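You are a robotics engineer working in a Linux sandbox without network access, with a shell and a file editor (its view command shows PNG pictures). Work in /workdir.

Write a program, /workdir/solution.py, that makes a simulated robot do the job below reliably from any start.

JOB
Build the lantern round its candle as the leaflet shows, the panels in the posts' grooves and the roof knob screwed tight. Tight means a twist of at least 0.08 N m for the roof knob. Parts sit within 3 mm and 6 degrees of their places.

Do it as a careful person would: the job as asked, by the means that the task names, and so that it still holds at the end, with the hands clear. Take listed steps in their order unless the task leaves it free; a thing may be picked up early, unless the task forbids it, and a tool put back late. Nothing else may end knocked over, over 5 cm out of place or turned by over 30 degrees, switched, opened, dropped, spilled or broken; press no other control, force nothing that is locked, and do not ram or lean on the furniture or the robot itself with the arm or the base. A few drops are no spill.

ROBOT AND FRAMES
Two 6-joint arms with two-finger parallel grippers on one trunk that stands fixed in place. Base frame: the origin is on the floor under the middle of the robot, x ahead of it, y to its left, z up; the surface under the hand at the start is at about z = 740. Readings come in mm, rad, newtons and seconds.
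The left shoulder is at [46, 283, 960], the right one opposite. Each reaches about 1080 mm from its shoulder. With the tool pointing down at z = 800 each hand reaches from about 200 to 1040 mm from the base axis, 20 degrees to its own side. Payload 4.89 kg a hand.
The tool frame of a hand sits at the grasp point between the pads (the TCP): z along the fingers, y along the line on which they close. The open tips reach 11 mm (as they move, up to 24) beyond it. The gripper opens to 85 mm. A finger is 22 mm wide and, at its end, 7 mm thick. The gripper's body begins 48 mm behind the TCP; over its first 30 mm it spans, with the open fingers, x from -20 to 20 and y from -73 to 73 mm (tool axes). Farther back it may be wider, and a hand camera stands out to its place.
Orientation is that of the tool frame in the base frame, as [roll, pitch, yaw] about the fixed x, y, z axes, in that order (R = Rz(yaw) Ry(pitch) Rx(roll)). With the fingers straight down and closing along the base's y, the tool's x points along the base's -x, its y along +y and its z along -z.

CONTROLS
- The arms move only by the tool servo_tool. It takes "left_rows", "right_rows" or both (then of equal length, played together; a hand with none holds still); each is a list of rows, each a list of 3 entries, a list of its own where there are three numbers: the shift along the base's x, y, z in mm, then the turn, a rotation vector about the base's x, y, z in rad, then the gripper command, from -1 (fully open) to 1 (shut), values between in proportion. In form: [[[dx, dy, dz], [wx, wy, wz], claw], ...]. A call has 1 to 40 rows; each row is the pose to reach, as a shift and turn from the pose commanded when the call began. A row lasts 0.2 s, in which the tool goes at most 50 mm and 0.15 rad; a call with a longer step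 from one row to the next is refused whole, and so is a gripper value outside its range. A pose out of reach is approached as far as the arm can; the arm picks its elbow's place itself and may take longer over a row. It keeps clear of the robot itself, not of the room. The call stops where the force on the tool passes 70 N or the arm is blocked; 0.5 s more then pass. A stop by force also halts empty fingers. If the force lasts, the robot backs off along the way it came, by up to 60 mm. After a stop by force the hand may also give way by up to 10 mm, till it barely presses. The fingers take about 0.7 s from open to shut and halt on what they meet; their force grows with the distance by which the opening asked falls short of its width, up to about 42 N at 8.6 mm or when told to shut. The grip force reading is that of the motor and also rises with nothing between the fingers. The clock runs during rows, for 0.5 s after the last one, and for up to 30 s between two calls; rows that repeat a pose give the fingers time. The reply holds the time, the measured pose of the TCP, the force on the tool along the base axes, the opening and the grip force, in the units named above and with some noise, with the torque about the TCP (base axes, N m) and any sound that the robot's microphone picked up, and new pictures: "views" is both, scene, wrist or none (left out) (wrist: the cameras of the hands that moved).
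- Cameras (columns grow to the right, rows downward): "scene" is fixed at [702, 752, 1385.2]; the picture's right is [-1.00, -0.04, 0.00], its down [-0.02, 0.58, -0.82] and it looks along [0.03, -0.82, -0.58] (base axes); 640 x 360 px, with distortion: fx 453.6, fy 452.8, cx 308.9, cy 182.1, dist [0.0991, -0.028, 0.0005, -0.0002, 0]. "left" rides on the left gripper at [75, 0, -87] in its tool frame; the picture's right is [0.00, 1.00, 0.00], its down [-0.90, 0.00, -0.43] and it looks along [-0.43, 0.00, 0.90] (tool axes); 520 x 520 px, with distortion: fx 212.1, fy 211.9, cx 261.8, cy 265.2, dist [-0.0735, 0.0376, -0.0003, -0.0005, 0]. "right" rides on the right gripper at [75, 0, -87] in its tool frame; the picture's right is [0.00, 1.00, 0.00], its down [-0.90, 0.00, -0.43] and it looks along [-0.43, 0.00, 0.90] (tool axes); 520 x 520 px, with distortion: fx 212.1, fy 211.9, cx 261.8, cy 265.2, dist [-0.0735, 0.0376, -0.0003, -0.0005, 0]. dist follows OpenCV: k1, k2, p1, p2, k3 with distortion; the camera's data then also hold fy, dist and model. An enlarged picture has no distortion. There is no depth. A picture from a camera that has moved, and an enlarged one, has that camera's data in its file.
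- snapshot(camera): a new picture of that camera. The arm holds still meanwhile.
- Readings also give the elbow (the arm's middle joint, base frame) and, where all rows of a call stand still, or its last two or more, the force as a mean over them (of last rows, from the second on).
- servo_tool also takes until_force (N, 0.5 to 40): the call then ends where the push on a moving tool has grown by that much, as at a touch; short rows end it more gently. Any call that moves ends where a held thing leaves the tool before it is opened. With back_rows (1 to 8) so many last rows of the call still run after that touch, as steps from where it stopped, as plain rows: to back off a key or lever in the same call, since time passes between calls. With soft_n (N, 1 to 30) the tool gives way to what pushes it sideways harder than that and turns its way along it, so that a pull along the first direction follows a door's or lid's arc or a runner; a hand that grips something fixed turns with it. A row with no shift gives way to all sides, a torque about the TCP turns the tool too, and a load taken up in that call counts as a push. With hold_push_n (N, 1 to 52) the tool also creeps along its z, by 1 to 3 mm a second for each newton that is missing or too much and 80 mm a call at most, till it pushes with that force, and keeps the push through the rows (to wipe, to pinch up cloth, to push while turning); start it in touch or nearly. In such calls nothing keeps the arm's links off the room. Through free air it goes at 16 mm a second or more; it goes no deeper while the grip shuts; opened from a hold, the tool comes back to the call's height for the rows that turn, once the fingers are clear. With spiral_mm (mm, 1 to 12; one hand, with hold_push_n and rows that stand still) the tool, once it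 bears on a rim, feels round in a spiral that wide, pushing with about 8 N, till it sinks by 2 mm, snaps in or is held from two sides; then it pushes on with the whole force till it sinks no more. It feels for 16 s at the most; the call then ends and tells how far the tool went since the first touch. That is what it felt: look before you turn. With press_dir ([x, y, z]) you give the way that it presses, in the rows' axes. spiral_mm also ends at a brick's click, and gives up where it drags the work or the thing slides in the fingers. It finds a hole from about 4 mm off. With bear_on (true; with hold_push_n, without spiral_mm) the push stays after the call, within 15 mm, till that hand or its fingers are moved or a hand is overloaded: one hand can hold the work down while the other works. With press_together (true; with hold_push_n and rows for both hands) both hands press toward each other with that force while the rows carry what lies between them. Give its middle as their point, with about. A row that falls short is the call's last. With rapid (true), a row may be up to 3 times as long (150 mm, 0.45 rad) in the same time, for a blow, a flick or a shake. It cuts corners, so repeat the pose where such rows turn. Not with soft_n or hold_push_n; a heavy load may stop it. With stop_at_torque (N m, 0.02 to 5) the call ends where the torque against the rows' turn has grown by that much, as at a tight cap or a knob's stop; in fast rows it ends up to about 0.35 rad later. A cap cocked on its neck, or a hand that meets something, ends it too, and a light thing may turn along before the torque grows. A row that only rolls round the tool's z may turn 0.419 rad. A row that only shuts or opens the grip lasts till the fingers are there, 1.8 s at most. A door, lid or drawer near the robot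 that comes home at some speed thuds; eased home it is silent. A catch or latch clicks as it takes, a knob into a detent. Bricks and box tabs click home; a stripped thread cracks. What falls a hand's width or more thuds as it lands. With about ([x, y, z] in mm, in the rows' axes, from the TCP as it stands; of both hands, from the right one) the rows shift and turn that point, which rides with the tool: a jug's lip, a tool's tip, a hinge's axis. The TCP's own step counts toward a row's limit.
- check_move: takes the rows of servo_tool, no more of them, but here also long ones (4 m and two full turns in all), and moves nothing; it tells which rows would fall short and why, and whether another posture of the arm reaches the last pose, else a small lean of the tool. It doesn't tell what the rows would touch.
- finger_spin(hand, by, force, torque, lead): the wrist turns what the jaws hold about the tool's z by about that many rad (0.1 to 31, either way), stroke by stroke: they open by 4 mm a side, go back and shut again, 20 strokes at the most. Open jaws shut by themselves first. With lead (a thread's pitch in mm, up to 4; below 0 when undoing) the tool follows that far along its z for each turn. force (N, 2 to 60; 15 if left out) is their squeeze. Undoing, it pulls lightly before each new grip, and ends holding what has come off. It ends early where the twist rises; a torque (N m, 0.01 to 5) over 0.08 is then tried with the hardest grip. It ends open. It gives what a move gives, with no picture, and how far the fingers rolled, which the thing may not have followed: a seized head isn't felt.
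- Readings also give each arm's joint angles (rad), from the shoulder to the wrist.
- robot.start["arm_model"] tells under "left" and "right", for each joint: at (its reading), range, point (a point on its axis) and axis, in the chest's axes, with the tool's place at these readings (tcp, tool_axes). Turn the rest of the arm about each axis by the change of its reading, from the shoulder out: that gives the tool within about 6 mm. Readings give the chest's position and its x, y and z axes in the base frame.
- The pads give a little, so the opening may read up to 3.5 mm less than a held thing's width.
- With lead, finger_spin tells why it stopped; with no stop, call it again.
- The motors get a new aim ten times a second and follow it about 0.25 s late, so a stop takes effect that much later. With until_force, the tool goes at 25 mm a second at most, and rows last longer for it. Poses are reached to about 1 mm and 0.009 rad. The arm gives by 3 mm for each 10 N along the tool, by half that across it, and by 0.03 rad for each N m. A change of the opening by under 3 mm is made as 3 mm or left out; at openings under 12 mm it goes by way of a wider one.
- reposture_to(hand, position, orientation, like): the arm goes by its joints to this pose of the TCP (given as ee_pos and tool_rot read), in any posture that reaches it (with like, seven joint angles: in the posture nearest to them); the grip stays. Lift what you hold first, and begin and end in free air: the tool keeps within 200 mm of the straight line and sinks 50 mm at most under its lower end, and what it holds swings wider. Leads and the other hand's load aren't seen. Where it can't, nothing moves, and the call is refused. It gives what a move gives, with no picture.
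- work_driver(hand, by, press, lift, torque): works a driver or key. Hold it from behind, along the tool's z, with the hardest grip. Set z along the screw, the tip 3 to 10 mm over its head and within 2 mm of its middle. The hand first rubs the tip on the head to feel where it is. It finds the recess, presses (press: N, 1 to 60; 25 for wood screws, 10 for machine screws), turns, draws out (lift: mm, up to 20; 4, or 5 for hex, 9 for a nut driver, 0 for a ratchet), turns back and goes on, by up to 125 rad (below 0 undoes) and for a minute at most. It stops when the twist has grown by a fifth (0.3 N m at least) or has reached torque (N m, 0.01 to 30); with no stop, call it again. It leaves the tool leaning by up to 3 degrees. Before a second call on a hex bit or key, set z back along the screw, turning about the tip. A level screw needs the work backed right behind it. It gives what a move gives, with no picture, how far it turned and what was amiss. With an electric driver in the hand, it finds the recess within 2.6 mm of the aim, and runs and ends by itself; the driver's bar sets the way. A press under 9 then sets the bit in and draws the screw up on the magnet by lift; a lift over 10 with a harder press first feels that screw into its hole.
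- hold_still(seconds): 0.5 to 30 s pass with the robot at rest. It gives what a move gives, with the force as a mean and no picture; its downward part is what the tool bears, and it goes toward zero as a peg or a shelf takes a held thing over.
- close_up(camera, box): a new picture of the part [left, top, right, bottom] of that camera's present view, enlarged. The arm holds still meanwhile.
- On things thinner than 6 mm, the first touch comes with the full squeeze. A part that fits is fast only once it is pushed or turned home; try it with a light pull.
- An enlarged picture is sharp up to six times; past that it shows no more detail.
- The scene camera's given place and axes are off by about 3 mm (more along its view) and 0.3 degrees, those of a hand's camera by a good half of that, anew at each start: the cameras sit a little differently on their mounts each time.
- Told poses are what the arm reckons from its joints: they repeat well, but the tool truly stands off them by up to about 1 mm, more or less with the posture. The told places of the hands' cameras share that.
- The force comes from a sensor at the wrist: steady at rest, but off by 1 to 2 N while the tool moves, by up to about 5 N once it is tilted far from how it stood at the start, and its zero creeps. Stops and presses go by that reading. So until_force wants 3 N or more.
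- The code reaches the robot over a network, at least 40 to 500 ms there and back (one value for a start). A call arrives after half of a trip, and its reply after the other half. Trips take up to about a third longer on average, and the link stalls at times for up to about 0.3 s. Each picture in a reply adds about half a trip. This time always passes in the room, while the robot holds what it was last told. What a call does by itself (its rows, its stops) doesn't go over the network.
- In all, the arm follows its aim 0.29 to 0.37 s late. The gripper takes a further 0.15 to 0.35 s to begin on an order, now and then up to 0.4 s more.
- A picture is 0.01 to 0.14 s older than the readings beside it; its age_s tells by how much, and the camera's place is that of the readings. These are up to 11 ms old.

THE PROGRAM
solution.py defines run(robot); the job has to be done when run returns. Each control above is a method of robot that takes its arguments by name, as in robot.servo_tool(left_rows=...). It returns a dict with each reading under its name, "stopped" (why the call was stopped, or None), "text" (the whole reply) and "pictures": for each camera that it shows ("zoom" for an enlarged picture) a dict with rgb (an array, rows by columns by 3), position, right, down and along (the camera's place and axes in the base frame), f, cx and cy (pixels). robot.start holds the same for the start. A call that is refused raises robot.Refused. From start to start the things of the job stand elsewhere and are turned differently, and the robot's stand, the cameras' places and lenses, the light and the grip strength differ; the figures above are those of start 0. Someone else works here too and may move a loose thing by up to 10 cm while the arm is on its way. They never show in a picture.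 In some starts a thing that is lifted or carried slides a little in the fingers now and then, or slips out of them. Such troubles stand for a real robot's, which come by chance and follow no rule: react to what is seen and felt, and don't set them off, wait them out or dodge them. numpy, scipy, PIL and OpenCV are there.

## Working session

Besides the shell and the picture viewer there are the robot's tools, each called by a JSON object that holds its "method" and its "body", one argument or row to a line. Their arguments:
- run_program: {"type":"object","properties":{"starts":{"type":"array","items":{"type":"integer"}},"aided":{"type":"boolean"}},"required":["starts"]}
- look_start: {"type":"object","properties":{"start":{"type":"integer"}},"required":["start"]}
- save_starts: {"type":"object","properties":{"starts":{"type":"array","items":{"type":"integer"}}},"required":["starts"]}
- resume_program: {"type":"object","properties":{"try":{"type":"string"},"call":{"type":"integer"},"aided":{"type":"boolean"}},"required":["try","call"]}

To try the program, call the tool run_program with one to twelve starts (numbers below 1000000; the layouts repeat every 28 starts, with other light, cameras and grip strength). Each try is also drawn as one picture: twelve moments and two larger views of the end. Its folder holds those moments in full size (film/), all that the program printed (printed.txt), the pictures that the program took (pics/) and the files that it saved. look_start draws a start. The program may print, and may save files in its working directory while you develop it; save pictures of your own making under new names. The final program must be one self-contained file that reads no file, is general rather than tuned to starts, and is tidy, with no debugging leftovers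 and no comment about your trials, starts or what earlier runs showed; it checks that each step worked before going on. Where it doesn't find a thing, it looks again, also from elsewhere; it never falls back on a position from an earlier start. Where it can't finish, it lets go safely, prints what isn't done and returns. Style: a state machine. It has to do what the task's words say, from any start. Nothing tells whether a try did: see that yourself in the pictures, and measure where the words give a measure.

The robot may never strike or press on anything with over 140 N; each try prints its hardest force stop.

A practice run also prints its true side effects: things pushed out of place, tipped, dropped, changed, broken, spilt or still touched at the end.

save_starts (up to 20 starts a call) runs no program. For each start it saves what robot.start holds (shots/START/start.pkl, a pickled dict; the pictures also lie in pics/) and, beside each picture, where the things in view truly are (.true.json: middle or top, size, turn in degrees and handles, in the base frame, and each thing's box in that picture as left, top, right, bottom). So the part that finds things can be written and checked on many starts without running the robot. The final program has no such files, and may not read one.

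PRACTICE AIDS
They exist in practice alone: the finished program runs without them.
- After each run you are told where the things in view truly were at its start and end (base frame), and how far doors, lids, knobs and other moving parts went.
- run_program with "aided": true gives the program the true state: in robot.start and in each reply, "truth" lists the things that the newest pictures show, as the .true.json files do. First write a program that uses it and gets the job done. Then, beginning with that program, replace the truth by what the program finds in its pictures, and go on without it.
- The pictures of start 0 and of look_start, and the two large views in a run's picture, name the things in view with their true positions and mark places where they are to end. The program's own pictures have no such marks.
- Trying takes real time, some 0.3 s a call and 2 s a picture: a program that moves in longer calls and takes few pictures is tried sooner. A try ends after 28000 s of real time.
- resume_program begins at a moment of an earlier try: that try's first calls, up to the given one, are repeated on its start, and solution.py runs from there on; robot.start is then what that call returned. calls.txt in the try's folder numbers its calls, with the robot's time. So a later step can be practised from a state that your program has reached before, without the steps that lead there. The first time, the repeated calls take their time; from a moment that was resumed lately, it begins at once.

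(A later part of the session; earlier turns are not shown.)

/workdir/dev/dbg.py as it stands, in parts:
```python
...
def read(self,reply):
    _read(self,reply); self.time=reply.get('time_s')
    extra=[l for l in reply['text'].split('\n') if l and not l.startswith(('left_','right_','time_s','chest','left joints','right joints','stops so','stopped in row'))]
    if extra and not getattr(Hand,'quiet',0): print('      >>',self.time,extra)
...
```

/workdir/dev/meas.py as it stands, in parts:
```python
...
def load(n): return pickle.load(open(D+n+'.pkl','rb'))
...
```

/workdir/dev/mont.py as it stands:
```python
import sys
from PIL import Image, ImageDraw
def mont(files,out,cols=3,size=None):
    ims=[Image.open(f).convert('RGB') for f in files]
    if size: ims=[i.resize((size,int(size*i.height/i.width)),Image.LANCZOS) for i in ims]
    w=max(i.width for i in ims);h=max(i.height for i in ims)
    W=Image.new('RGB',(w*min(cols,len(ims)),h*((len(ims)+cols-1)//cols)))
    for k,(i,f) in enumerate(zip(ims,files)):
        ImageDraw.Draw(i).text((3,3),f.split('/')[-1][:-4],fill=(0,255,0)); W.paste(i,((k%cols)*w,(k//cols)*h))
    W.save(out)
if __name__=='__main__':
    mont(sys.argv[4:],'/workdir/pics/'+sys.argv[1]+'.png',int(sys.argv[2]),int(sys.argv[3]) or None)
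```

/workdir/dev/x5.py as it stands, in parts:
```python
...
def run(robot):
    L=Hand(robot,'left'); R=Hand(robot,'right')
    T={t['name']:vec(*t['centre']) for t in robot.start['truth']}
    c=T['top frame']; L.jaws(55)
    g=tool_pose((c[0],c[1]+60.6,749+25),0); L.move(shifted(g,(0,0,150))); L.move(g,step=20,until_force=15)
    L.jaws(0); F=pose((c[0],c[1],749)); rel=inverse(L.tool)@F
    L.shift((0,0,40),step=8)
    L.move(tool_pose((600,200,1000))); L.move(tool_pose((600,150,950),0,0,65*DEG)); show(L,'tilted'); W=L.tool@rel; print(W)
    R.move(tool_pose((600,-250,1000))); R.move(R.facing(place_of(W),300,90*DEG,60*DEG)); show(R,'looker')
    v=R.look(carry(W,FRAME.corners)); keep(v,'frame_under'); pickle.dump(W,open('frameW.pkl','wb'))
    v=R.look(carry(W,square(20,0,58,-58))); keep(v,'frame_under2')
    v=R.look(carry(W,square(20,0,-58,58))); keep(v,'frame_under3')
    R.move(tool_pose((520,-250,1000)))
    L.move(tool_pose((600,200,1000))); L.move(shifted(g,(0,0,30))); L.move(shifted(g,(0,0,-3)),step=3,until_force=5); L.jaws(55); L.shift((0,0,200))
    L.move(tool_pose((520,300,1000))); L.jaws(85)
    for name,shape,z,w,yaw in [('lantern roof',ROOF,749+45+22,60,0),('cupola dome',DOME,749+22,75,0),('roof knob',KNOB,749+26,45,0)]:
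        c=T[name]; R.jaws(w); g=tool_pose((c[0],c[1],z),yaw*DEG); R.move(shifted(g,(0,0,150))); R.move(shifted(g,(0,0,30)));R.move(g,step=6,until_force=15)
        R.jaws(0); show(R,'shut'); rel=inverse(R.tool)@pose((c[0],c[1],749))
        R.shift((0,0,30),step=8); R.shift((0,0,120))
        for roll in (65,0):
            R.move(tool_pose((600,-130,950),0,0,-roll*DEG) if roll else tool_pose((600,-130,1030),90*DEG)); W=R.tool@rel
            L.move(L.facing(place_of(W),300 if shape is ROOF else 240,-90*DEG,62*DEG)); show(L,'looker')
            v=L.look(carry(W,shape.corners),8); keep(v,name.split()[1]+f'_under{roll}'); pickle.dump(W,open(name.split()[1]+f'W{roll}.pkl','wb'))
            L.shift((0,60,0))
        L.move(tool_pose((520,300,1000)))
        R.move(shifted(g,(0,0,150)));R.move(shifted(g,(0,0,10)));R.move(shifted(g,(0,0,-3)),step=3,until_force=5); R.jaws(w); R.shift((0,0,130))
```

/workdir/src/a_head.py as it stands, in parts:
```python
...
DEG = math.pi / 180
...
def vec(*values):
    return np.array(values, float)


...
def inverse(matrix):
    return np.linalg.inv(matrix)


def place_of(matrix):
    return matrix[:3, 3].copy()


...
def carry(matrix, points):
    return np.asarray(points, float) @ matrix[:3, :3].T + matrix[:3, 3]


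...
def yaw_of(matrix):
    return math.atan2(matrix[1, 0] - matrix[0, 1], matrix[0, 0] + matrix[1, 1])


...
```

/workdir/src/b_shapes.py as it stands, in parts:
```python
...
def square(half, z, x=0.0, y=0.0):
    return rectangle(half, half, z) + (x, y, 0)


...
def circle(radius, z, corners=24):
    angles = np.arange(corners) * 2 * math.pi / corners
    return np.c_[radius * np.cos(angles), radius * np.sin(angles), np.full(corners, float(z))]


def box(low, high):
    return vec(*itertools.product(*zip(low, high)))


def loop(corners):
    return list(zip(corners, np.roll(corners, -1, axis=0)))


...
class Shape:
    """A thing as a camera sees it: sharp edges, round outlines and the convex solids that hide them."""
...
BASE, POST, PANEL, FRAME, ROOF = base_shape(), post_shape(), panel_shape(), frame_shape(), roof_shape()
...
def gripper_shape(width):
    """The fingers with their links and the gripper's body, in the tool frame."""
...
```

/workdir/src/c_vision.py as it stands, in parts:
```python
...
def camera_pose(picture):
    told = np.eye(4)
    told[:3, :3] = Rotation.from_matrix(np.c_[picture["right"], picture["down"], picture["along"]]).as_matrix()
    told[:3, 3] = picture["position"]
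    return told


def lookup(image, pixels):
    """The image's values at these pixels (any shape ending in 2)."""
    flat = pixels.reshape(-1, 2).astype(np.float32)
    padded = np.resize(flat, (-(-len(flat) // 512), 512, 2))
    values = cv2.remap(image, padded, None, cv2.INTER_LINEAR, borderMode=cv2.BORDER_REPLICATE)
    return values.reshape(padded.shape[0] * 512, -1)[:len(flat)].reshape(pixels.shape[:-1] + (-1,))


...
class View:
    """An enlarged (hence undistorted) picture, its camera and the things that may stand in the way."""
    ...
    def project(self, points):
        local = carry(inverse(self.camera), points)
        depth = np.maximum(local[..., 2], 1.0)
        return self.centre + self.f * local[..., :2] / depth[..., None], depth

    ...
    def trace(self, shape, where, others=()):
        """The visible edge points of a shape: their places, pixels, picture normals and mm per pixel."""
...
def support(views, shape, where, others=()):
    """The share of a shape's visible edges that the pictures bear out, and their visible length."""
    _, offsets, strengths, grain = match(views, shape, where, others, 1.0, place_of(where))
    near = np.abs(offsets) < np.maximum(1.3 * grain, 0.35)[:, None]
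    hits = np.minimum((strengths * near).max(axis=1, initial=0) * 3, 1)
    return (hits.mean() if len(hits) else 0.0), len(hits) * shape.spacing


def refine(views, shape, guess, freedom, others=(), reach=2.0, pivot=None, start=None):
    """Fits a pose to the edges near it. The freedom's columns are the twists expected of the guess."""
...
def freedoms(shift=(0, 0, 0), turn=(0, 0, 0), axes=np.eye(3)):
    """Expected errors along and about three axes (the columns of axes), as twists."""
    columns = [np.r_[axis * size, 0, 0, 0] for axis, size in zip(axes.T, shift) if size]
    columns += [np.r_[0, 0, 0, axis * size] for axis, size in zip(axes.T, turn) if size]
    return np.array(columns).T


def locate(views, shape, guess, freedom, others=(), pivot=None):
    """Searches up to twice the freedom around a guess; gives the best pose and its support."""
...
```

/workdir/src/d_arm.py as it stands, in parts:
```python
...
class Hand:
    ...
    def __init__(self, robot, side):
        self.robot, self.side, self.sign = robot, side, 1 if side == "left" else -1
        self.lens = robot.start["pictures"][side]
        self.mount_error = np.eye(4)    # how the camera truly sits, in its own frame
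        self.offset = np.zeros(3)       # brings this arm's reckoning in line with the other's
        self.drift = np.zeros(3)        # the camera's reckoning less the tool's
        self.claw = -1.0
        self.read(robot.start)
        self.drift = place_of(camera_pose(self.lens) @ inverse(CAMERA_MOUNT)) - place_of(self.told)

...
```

View /workdir/pics/m1.png

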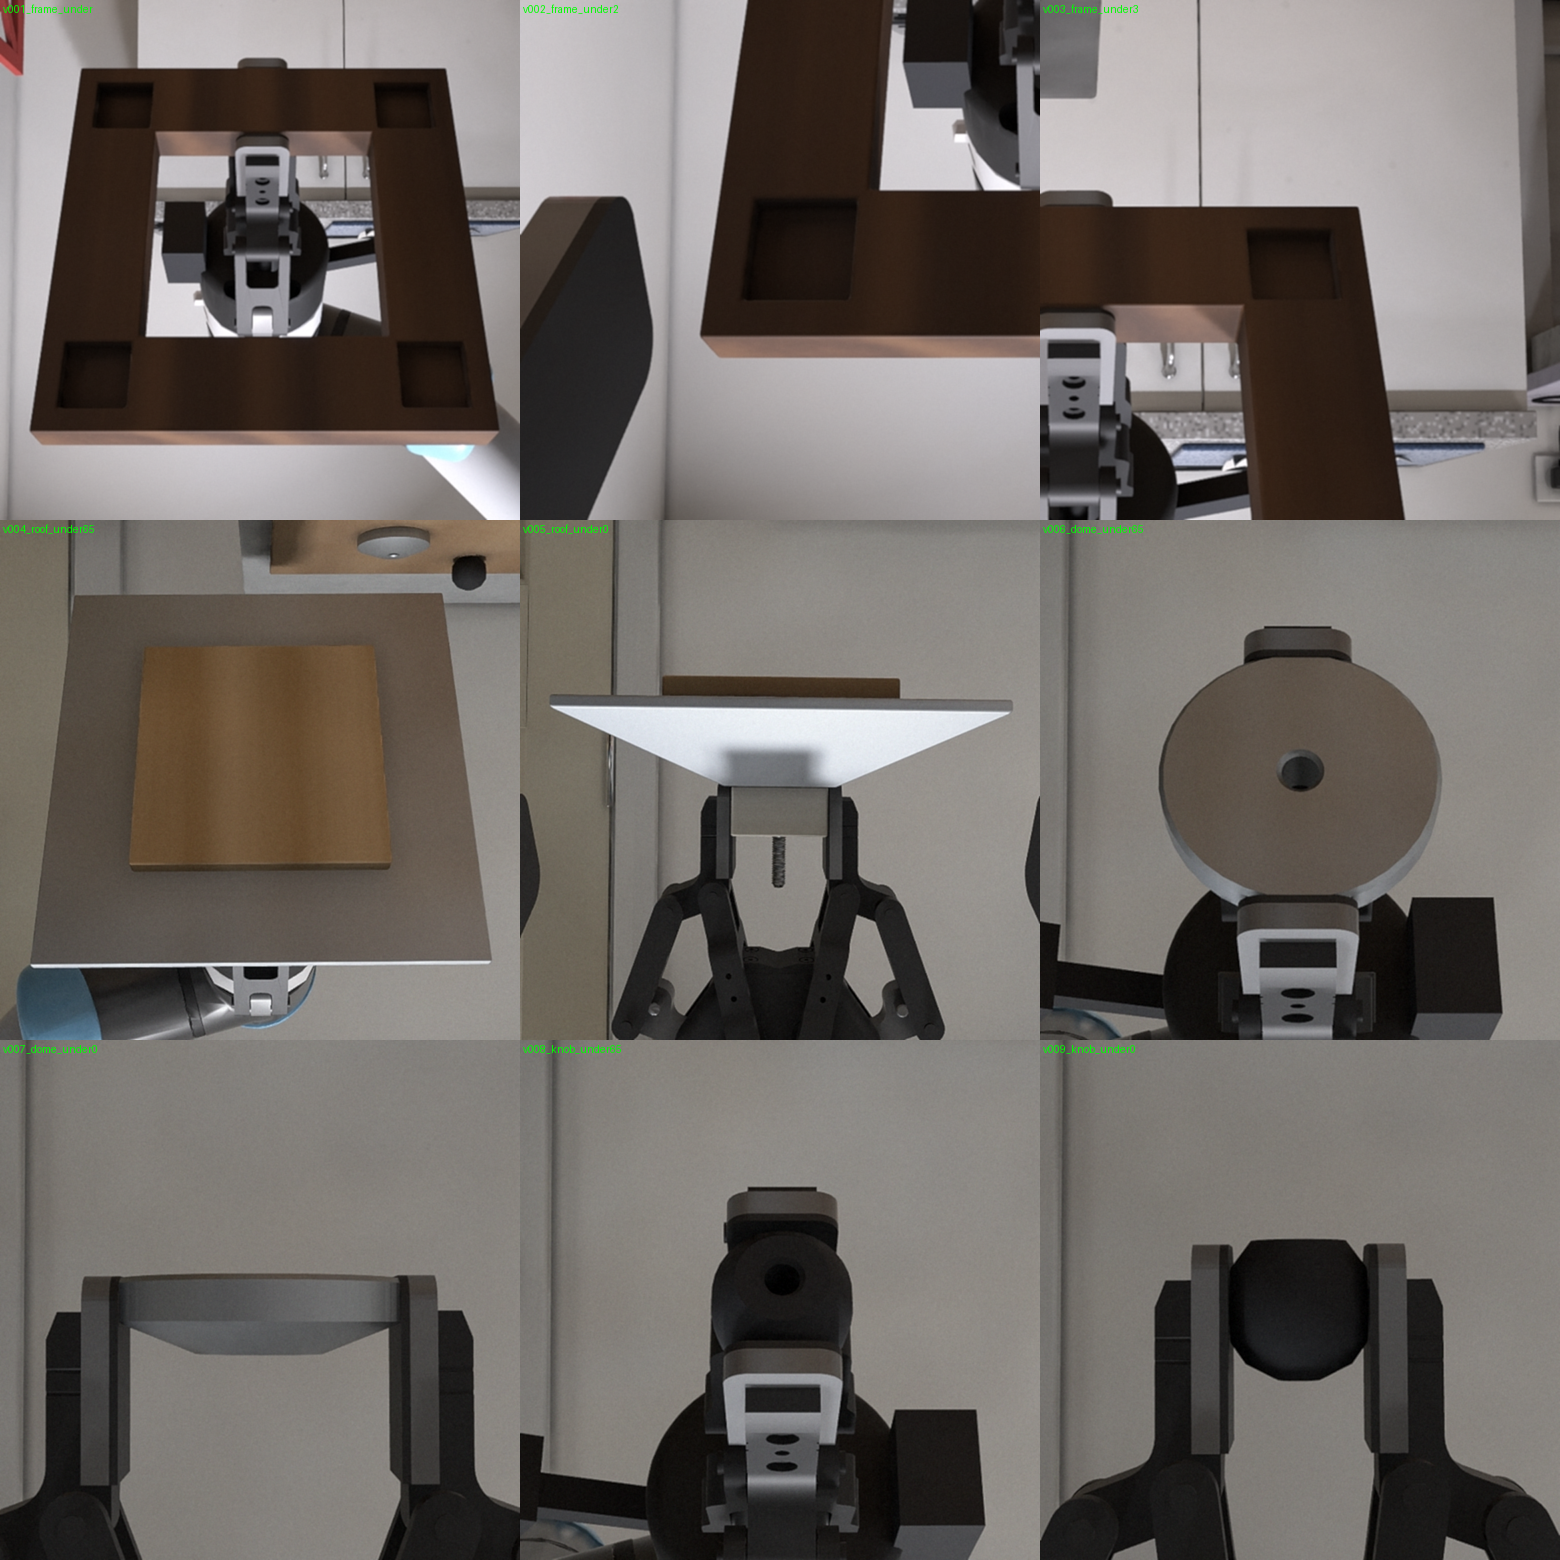

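```bash
cd /workdir/dev; cat > lib.py <<'E'
import sys,pickle,glob,time,os
exec(''.join(open(f).read() for f in sorted(glob.glob('/workdir/src/[a-z]_*.py'))))
np.set_printoptions(precision=2,suppress=True,linewidth=190)
def loadv(f,width=85):
    rgb,cam,fo,c,tool=pickle.load(open(f,'rb'))[:5]
    v=View(dict(rgb=rgb,f=fo,cx=c[0],cy=c[1]),cam,[(gripper_shape(width),tool)]);v.tool=tool;return v
def drawv(view,items,name,k=1.5):
    im=cv2.resize(view.rgb.astype('u1'),None,fx=k,fy=k,interpolation=cv2.INTER_CUBIC)
    for j,(sh,w) in enumerate(items):
        for u,v in view.trace(sh,w,[i for i in items if i[1] is not w])[1]: cv2.circle(im,(int((k*u+k/2-.5)*16),int((k*v+k/2-.5)*16)),12,[(0,255,0),(0,255,255),(255,255,0),(255,0,255)][j%4],-1,cv2.LINE_AA,4)
    cv2.imwrite(name,im[...,::-1])
def line(v,W,a,b,thr=6,tag=''):
    from scipy.ndimage import gaussian_filter1d as g1
    from scipy.signal import find_peaks
    a=vec(*a);b=vec(*b);L=np.linalg.norm(b-a);P=a+np.arange(0,L,.05)[:,None]*(b-a)/L
    val=lookup(cv2.GaussianBlur(v.image,(0,0),.8),v.project(carry(W,P))[0])
    g=np.linalg.norm(g1(val,3,axis=0,order=1),axis=1)*20;k,_=find_peaks(g,prominence=thr);ax=np.argmax(abs(b-a))
    print(tag,'xyz'[ax],' '.join(f'{P[i,ax]:.2f}({g[i]:.0f})' for i in k))
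def fmt(T): return f'{place_of(T)} yaw {yaw_of(T)/DEG:.2f} tilt {T[:2,2]/DEG}'
E
cat > m2.py <<'E'
from lib import *
D='/workdir/runs/010_start1/'
vs=[loadv(D+f'frame_under{k}.pkl') for k in ('','2','3')];W=pickle.load(open(D+'frameW.pkl','rb'))
W,s=locate(vs,FRAME,W,freedoms((3,3,3)));W=refine(vs,FRAME,W,freedoms((3,3,3),(.03,.03,.03)),reach=3);print(support(vs,FRAME,W))
line(vs[1],W,(38,-58,0),(82,-58,0));line(vs[1],W,(58,-38,0),(58,-82,0));line(vs[2],W,(-38,58,0),(-82,58,0));line(vs[2],W,(-58,38,0),(-58,82,0))
line(vs[0],W,(-82,0,0),(82,0,0),15);line(vs[0],W,(25,-82,0),(25,82,0),15)
v=loadv(D+'roof_under65.pkl');W=pickle.load(open(D+'roofW65.pkl','rb'))
U=Shape([box((-74,-74,8),(74,74,12))],loop(square(74,8)))
W,s=locate([v],U,W,freedoms((3,3,3)));W=refine([v],U,W,freedoms((3,3,3),(.03,.03,.03)),reach=3);print(support([v],U,W))
line(v,W,(-50,0,0),(50,0,0),15,'plug');line(v,W,(0,-50,0),(0,50,0),15)
v=loadv(D+'roof_under0.pkl');W=pickle.load(open(D+'roofW0.pkl','rb'));e=carry(inverse(W),place_of(v.camera));print(e)
line(v,W,(-74,0,0),(-74,0,16),15,'eave');line(v,W,(-42.5,0,-4),(-42.5,0,8),15,'plug');line(v,W,(-19,8,35),(-19,8,70),15,'block');line(v,W,(-19,-25,52),(-19,25,52),15);line(v,W,(0,0,80),(0,0,92),15,'stud');line(v,W,(0,-6,75),(0,6,75),15)
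v=loadv(D+'dome_under65.pkl');W=pickle.load(open(D+'domeW65.pkl','rb'))
line(v,W,(-32,0,0),(32,0,0),15,'dome under')
v=loadv(D+'dome_under0.pkl');W=pickle.load(open(D+'domeW0.pkl','rb'));print(carry(inverse(W),place_of(v.camera)))
line(v,W,(-27,0,-5),(-27,0,16),8,'dome front')
for y in (0,4,8,12,16,20,23): line(v,W,(0,y,7),(0,y,18),25,f'dome y{y}')
v=loadv(D+'knob_under65.pkl');W=pickle.load(open(D+'knobW65.pkl','rb'))
line(v,W,(-16,0,0),(16,0,0),4,'knob under')
v=loadv(D+'knob_under0.pkl');W=pickle.load(open(D+'knobW0.pkl','rb'));print(carry(inverse(W),place_of(v.camera)))
line(v,W,(0,0,-5),(0,0,30),25,'knob z')
for z in (1,3,5,20,22,24,25.5): line(v,W,(0,-15,z),(0,15,z),40,f'knob z{z}')
v=loadv('/workdir/runs/009_start4/leaflet.pkl')
def hit(v,px,z):
    d=v.camera[:3,:3]@np.r_[(vec(*px)-v.centre)/v.f,1];return place_of(v.camera)+d*(z-v.camera[2,3])/d[2]
print('leaflet foot',hit(v,(26,142),740),hit(v,(347,154),740))
import json
for s in (0,3,6,7):
    p=pickle.load(open(f'/workdir/shots/{s}/start.pkl','rb'))['pictures']['right']
    K=np.array([[p['f'],0,p['cx']],[0,p['fy'],p['cy']],[0,0,1]])
    vv=View(dict(p,rgb=cv2.undistort(p['rgb'],K,p['dist'])),camera_pose(p),[])
    g=np.stack(np.meshgrid(np.arange(-900,0,2.),np.arange(400,1100,2.)),-1)[...,::-1];g=np.dstack([g,np.full(g.shape[:2],740.)])
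    im=lookup(vv.rgb,vv.project(g)[0]).astype('u1').copy()
    for y in range(-900,0,100): cv2.putText(im,str(y),((y+900)//2,12),0,.35,(255,0,0));cv2.line(im,((y+900)//2,15),((y+900)//2,350),(255,0,0))
    cv2.imwrite(f'/workdir/pics/o{s}.png',im[...,::-1])
E
python3 m2.py; python3 mont.py m1 4 0 ../pics/o0.png ../pics/o3.png ../pics/o6.png ../pics/o7.png
```

```text
(np.float64(0.5556952571074167), 2250.0)
 x 47.05(30) 62.80(9) 65.75(9) 68.45(19) 70.50(45) 78.15(258)
 y -46.95(31) -49.40(13) -53.00(8) -70.30(34) -78.10(164)
 x -46.15(41) -51.00(8) -67.60(9) -68.75(21) -78.10(218)
 y 46.45(7) 65.45(9) 70.30(21) 78.15(186)
 x -77.60(103) -43.70(29) -41.10(92) -37.75(21) -24.70(43) -23.25(34) -21.60(158) -12.90(31) -11.10(22) -8.85(66) -4.75(44) 7.40(21) 11.40(24) 14.10(28) 15.45(51) 22.25(46) 38.85(25) 41.05(40) 44.70(32) 77.95(169)
 y -77.95(129) -44.95(190) -33.00(22) -30.70(109) -27.20(65) -23.95(111) -11.70(88) 10.50(90) 16.90(55) 31.90(49) 44.10(78) 76.80(121)
(np.float64(0.9846938775510204), 588.0)
plug x -43.25(24) 43.30(20)
 y 43.85(49) 46.05(30)
[299.5   -1.09  13.39]
eave z 5.70(49) 11.90(80)
plug z -3.50(78) 6.35(53)
block z 47.20(46) 69.05(47)
 y -23.05(24) -21.85(77) 21.80(103) 23.00(18)
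stud z 83.85(20) 85.10(16) 86.70(32) 87.95(106)
 y -2.80(83) 0.50(32) 2.35(108)
dome under x -26.75(176) -25.95(77) -3.10(120) -0.30(24) 3.40(37) 4.65(91) 27.00(65)
[239.25  -2.02  10.34]
dome front z -0.95(98) 0.25(38) 9.10(12)
dome y0 z 15.70(79)
dome y4 z 9.20(33) 15.70(77)
dome y8 z 9.25(28) 15.60(64)
dome y12 z 9.20(39) 15.35(82)
dome y16 z 9.20(41) 13.75(66)
dome y20 z 9.20(39) 12.10(79)
dome y23 z 9.20(32) 10.95(117)
knob under x -12.10(251) -9.95(7) -8.70(22) -6.75(6) -3.90(14) -2.55(36) -0.40(24) 1.20(17) 2.80(61) 4.35(38) 6.55(9) 7.30(5) 9.45(13) 10.85(11) 12.45(193) 15.65(5)
[239.73  -0.08  12.53]
knob z z 1.35(235) 25.75(37) 28.20(286)
knob z1 y 
knob z3 y -14.80(62) -12.50(190) -10.05(209) 10.10(243) 12.60(161)
knob z5 y -12.35(190) -11.50(243) 11.60(250) 12.55(180)
knob z20 y -13.00(116) 10.20(55) 13.10(109)
knob z22 y -12.00(97) 9.15(56) 12.05(205) 13.25(49)
knob z24 y -12.15(190) -10.65(266) 10.80(277) 12.50(157)
knob z25.5 y -12.15(189) -9.00(143) 9.05(160) 12.50(147)
leaflet foot [1028.37 -289.32  740.  ] [1049.13  133.52  740.  ]
```

View /workdir/pics/m1.png

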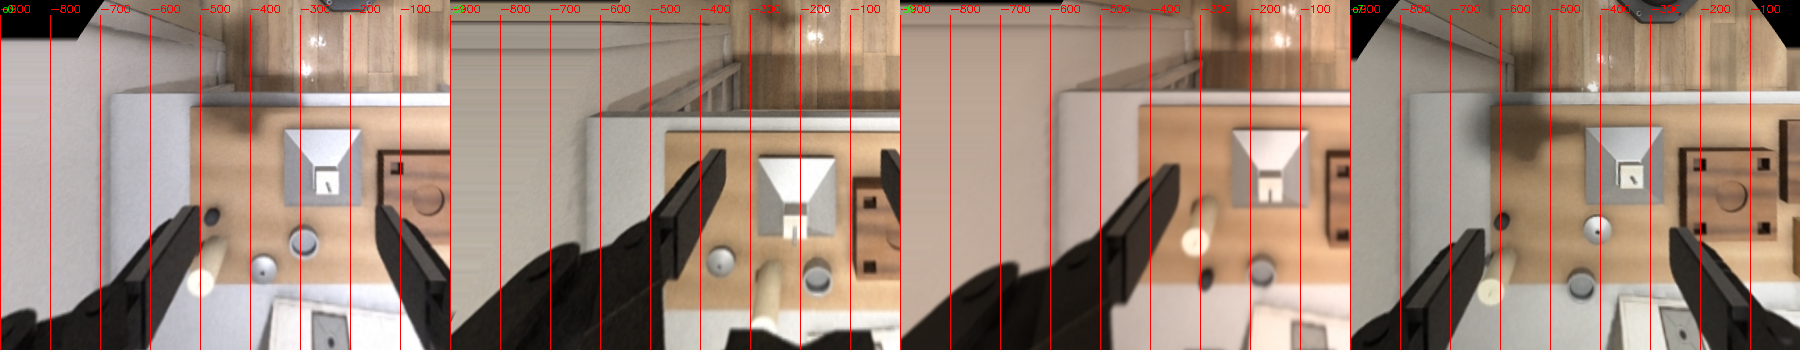

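```bash
cd /workdir; ls; ls src dev runs; wc -l src/*.py dev/*.py; cat src/a_head.py src/b_shapes.py
```

```text
__pycache__
dev
pics
runs
shots
solution.py
src
start0
tools_layouts.py
dev:
build.sh
cal.py
dbg.py
dims.py
kin.py
lib.py
m2.py
meas.py
mont.py
x1.py
x2.py
x3.py
x4.py
x5.py
x_lib.py

runs:
002_start1
004_start12
005_start12
006_start0
007_start6
008_start6
009_start4
010_start1

src:
a_head.py
b_shapes.py
c_vision.py
d_arm.py
   67 src/a_head.py
  182 src/b_shapes.py
  180 src/c_vision.py
   92 src/d_arm.py
   36 dev/cal.py
   39 dev/dbg.py
   38 dev/dims.py
   34 dev/kin.py
   19 dev/lib.py
   35 dev/m2.py
   34 dev/meas.py
   12 dev/mont.py
   33 dev/x1.py
   22 dev/x2.py
   51 dev/x3.py
   49 dev/x4.py
   27 dev/x5.py
   58 dev/x_lib.py
 1008 total
import itertools
import math

import cv2
import numpy as np
from scipy.spatial import ConvexHull
from scipy.spatial.transform import Rotation

# ---------------------------------------------------------------------------------------------
# Poses are 4 x 4 matrices in the base frame; lengths are in mm, angles in rad.
# ---------------------------------------------------------------------------------------------

X, Y, Z = np.eye(3)
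DEG = math.pi / 180
QUARTER = math.pi / 2


def vec(*values):
    return np.array(values, float)


def unit(v):
    return v / np.linalg.norm(v)


def pose(at=(0, 0, 0), turn=(0, 0, 0)):
    matrix = np.eye(4)
    matrix[:3, :3] = Rotation.from_rotvec(turn).as_matrix()
    matrix[:3, 3] = at
    return matrix


def inverse(matrix):
    return np.linalg.inv(matrix)


def place_of(matrix):
    return matrix[:3, 3].copy()


def turn_between(start, end):
    return Rotation.from_matrix(end[:3, :3] @ start[:3, :3].T).as_rotvec()


def carry(matrix, points):
    return np.asarray(points, float) @ matrix[:3, :3].T + matrix[:3, 3]


def shifted(matrix, shift):
    return pose(shift) @ matrix


def turned(matrix, turn, about):
    return pose(about, turn) @ pose(-np.asarray(about, float)) @ matrix


def yaw_of(matrix):
    return math.atan2(matrix[1, 0] - matrix[0, 1], matrix[0, 0] + matrix[1, 1])


def tilt_of(matrix):
    return math.acos(np.clip(matrix[2, 2], -1, 1))


def wrap(angle, period=2 * math.pi):
    return (angle + period / 2) % period - period / 2


# ---------------------------------------------------------------------------------------------
# The kit. Each part's origin is the middle of its foot, with z up.
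# ---------------------------------------------------------------------------------------------

def square(half, z, x=0.0, y=0.0):
    return rectangle(half, half, z) + (x, y, 0)


def rectangle(half_x, half_y, z):
    return vec((half_x, half_y, z), (-half_x, half_y, z), (-half_x, -half_y, z), (half_x, -half_y, z))


def circle(radius, z, corners=24):
    angles = np.arange(corners) * 2 * math.pi / corners
    return np.c_[radius * np.cos(angles), radius * np.sin(angles), np.full(corners, float(z))]


def box(low, high):
    return vec(*itertools.product(*zip(low, high)))


def loop(corners):
    return list(zip(corners, np.roll(corners, -1, axis=0)))


def cage(lower, upper):
    return loop(lower) + loop(upper) + list(zip(lower, upper))


def drum(radius, low, high):
    return np.r_[circle(radius, low, 16), circle(radius, high, 16)]


def sample(segments, spacing):
    """Points along the segments, each with its segment's direction."""
    points, tangents = [np.zeros((0, 3))], [np.zeros((0, 3))]
    for a, b in segments:
        count = max(1, round(np.linalg.norm(b - a) / spacing))
        points.append(a + (np.arange(count)[:, None] + 0.5) / count * (b - a))
        tangents.append(np.tile(unit(b - a), (count, 1)))
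    return np.vstack(points), np.vstack(tangents)


class Shape:
    """A thing as a camera sees it: sharp edges, round outlines and the convex solids that hide them."""

    def __init__(self, solids, edges=(), spacing=3.0, barrels=(), ball=None):
        self.corners = np.vstack(solids)
        self.solids = [np.unique(ConvexHull(s).equations.round(6), axis=0) for s in solids]
        self.middle = (self.corners.min(axis=0) + self.corners.max(axis=0)) / 2
        self.radius = np.linalg.norm(self.corners - self.middle, axis=1).max()
        self.height = self.corners[:, 2].max()
        self.spacing, self.barrels, self.ball = spacing, barrels, ball
        self.points, self.tangents = sample(edges, spacing)

    def outline(self, eye):
        """Edge points and directions for an eye given in the shape's own frame."""
        segments = []
        for radius, low, high in self.barrels:
            spread = math.acos(min(1.0, radius / max(math.hypot(eye[0], eye[1]), 1e-6)))
            for angle in math.atan2(eye[1], eye[0]) + vec(-spread, spread) if spread > 0.3 else ():
                x, y = radius * math.cos(angle), radius * math.sin(angle)
                segments.append((vec(x, y, low), vec(x, y, high)))
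        if self.ball:
            radius, height = self.ball
            sight = eye - height * Z
            sine = radius / np.linalg.norm(sight)
            ring = circle(radius * math.sqrt(1 - sine ** 2), radius * sine, 48)
            ring = Rotation.align_vectors([sight], [Z])[0].apply(ring) + height * Z
            segments += [(a, b) for a, b in loop(ring) if min(a[2], b[2]) > 0]
        points, tangents = sample(segments, self.spacing)
        return np.r_[self.points, points], np.r_[self.tangents, tangents]

    def hides(self, eye, points, skin=0.4):
        """Which sight lines from the eye to the points pass through the shape (all in its frame)."""
        hidden = np.zeros(len(points), bool)
        for planes in self.solids:
            start = planes[:, :3] @ eye + planes[:, 3] + skin
            slope = (points - eye) @ planes[:, :3].T
            slope[np.abs(slope) < 1e-9] = 1e-9
            crossing = -start / slope
            enter = np.where(slope < 0, crossing, 0).max(axis=1)
            leave = np.where(slope > 0, crossing, 1).min(axis=1)
            hidden |= np.maximum(enter, 0) < np.minimum(leave, 1)
        return hidden

    def distance(self, points):
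        """How far points (in the shape's frame) lie outside it at the least; below zero inside."""
        return np.min([(points @ p[:, :3].T + p[:, 3]).max(axis=1) for p in self.solids], axis=0)


PITCH = 58.0           # from the lantern's axis to a post's or a panel's middle
CORNERS = ((-1, -1), (1, -1), (1, 1), (-1, 1))


def base_shape():
    edges = cage(square(82, 1.2), square(82, 30)) + loop(circle(28.8, 30, 48))
    for x, y in CORNERS:
        edges += loop(square(11.5, 30, x * PITCH, y * PITCH))
    return Shape([box((-82, -82, 0), (82, 82, 30))], edges)


def post_section(z):
    """The post's end, with its grooves in the faces +x and +y."""
    corners = ((-11, -11), (11, -11), (11, -3.6), (6, -3.6), (6, 3.6), (11, 3.6),
               (11, 11), (3.6, 11), (3.6, 6), (-3.6, 6), (-3.6, 11), (-11, 11))
    return np.c_[corners, np.full(len(corners), float(z))]


def post_shape():
    solids = [box((-11, -11, 0), (6, 6, 140)), box((-11, -11, 0), (11, -3.6, 140)),
              box((-11, -11, 0), (-3.6, 11, 140)), box((3.6, 3.6, 0), (11, 11, 140))]
    return Shape(solids, cage(post_section(0), post_section(140)), 2.0)


def panel_shape():
    """A frame in the x-z plane, with two diagonal bars."""
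    solids = [box((-51.5, -3, 0), (-37.5, 3, 115)), box((37.5, -3, 0), (51.5, 3, 115)),
              box((-51.5, -3, 0), (51.5, 3, 14)), box((-51.5, -3, 101), (51.5, 3, 115))]
    for side in (-1, 1):
        ends = (side * 41, 10), (-side * 41, 105)
        solids.append(vec(*[(x + dx, y, z) for x, z in ends for dx in (-5, 5) for y in (-2.5, 2.5)]))
    edges = cage(rectangle(51.5, 3, 0), rectangle(51.5, 3, 115))
    for y in (-3, 3):
        edges += [(vec(x, y, 24), vec(x, y, 91)) for x in (-37.5, 37.5)]
        edges += [(vec(-28, y, z), vec(28, y, z)) for z in (14, 101)]
    return Shape(solids, edges)


def frame_shape():
    rail = box((43.2, -78, 0), (78, 78, 18))
    edges = cage(square(78, 0), square(78, 18)) + cage(square(43.2, 0), square(43.2, 18))
    return Shape([carry(pose(turn=k * QUARTER * Z), rail) for k in range(4)], edges)


def roof_shape():
    solids = [box((-42, -42, 0), (42, 42, 8)), np.r_[square(74, 8), square(74, 12), square(20, 42)],
              box((-18, -18, 42), (18, 18, 60)), drum(2.8, 60, 86)]
    edges = cage(square(74, 12), square(20, 42)) + loop(square(74, 8)) + cage(square(18, 42), square(18, 60))
    return Shape(solids, edges, barrels=[(2.8, 62, 85)])


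def dish_shape():
    edges = loop(circle(28, 0, 48)) + loop(circle(28, 16, 48)) + loop(circle(23, 16, 48))
    return Shape([drum(28, 0, 16)], edges, 2.0, barrels=[(28, 0, 16)])


def candle_shape():
    edges = loop(circle(21.8, 0, 48)) + loop(circle(21.6, 69.6, 48))
    return Shape([drum(22, 0, 70)], edges, 2.0, barrels=[(22, 2, 68)])


def dome_shape():
    edges = loop(circle(27, 0, 48)) + loop(circle(27, 7, 48)) + loop(circle(3.8, 14, 16))
    return Shape([np.r_[drum(27, 0, 7), circle(3.8, 14, 16)]], edges, 2.0)


def knob_shape():
    rings = [circle(math.sqrt(196 - (z - 12) ** 2), z, 12) for z in (0, 6, 12, 18, 24, 25.9)]
    return Shape([np.vstack(rings)], spacing=1.5, ball=(14.0, 12.0))


BASE, POST, PANEL, FRAME, ROOF = base_shape(), post_shape(), panel_shape(), frame_shape(), roof_shape()
DISH, CANDLE, DOME, KNOB = dish_shape(), candle_shape(), dome_shape(), knob_shape()


def fingertip(width):
    """How far the fingertips reach beyond the TCP at this opening."""
    return math.sqrt(57.2 ** 2 - (width / 2 - 5.7) ** 2) - 32.9


def gripper_shape(width):
    """The fingers with their links and the gripper's body, in the tool frame."""
    tip, half = fingertip(width), max(width, 0.0) / 2
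    solids = [box((-30, -45, -130), (30, 45, -48))]
    for side in (vec(1, -1, 1), vec(1, 1, 1)):
        solids.append(side * box((-11, half, tip - 38), (11, half + 7.5, tip)))
        solids.append(side * np.r_[box((-14, half, tip - 46), (14, half + 16, tip - 30)),
                                   box((-20, 5, -80), (20, 45 + half * 0.66, -48))])
    return Shape(solids)
```

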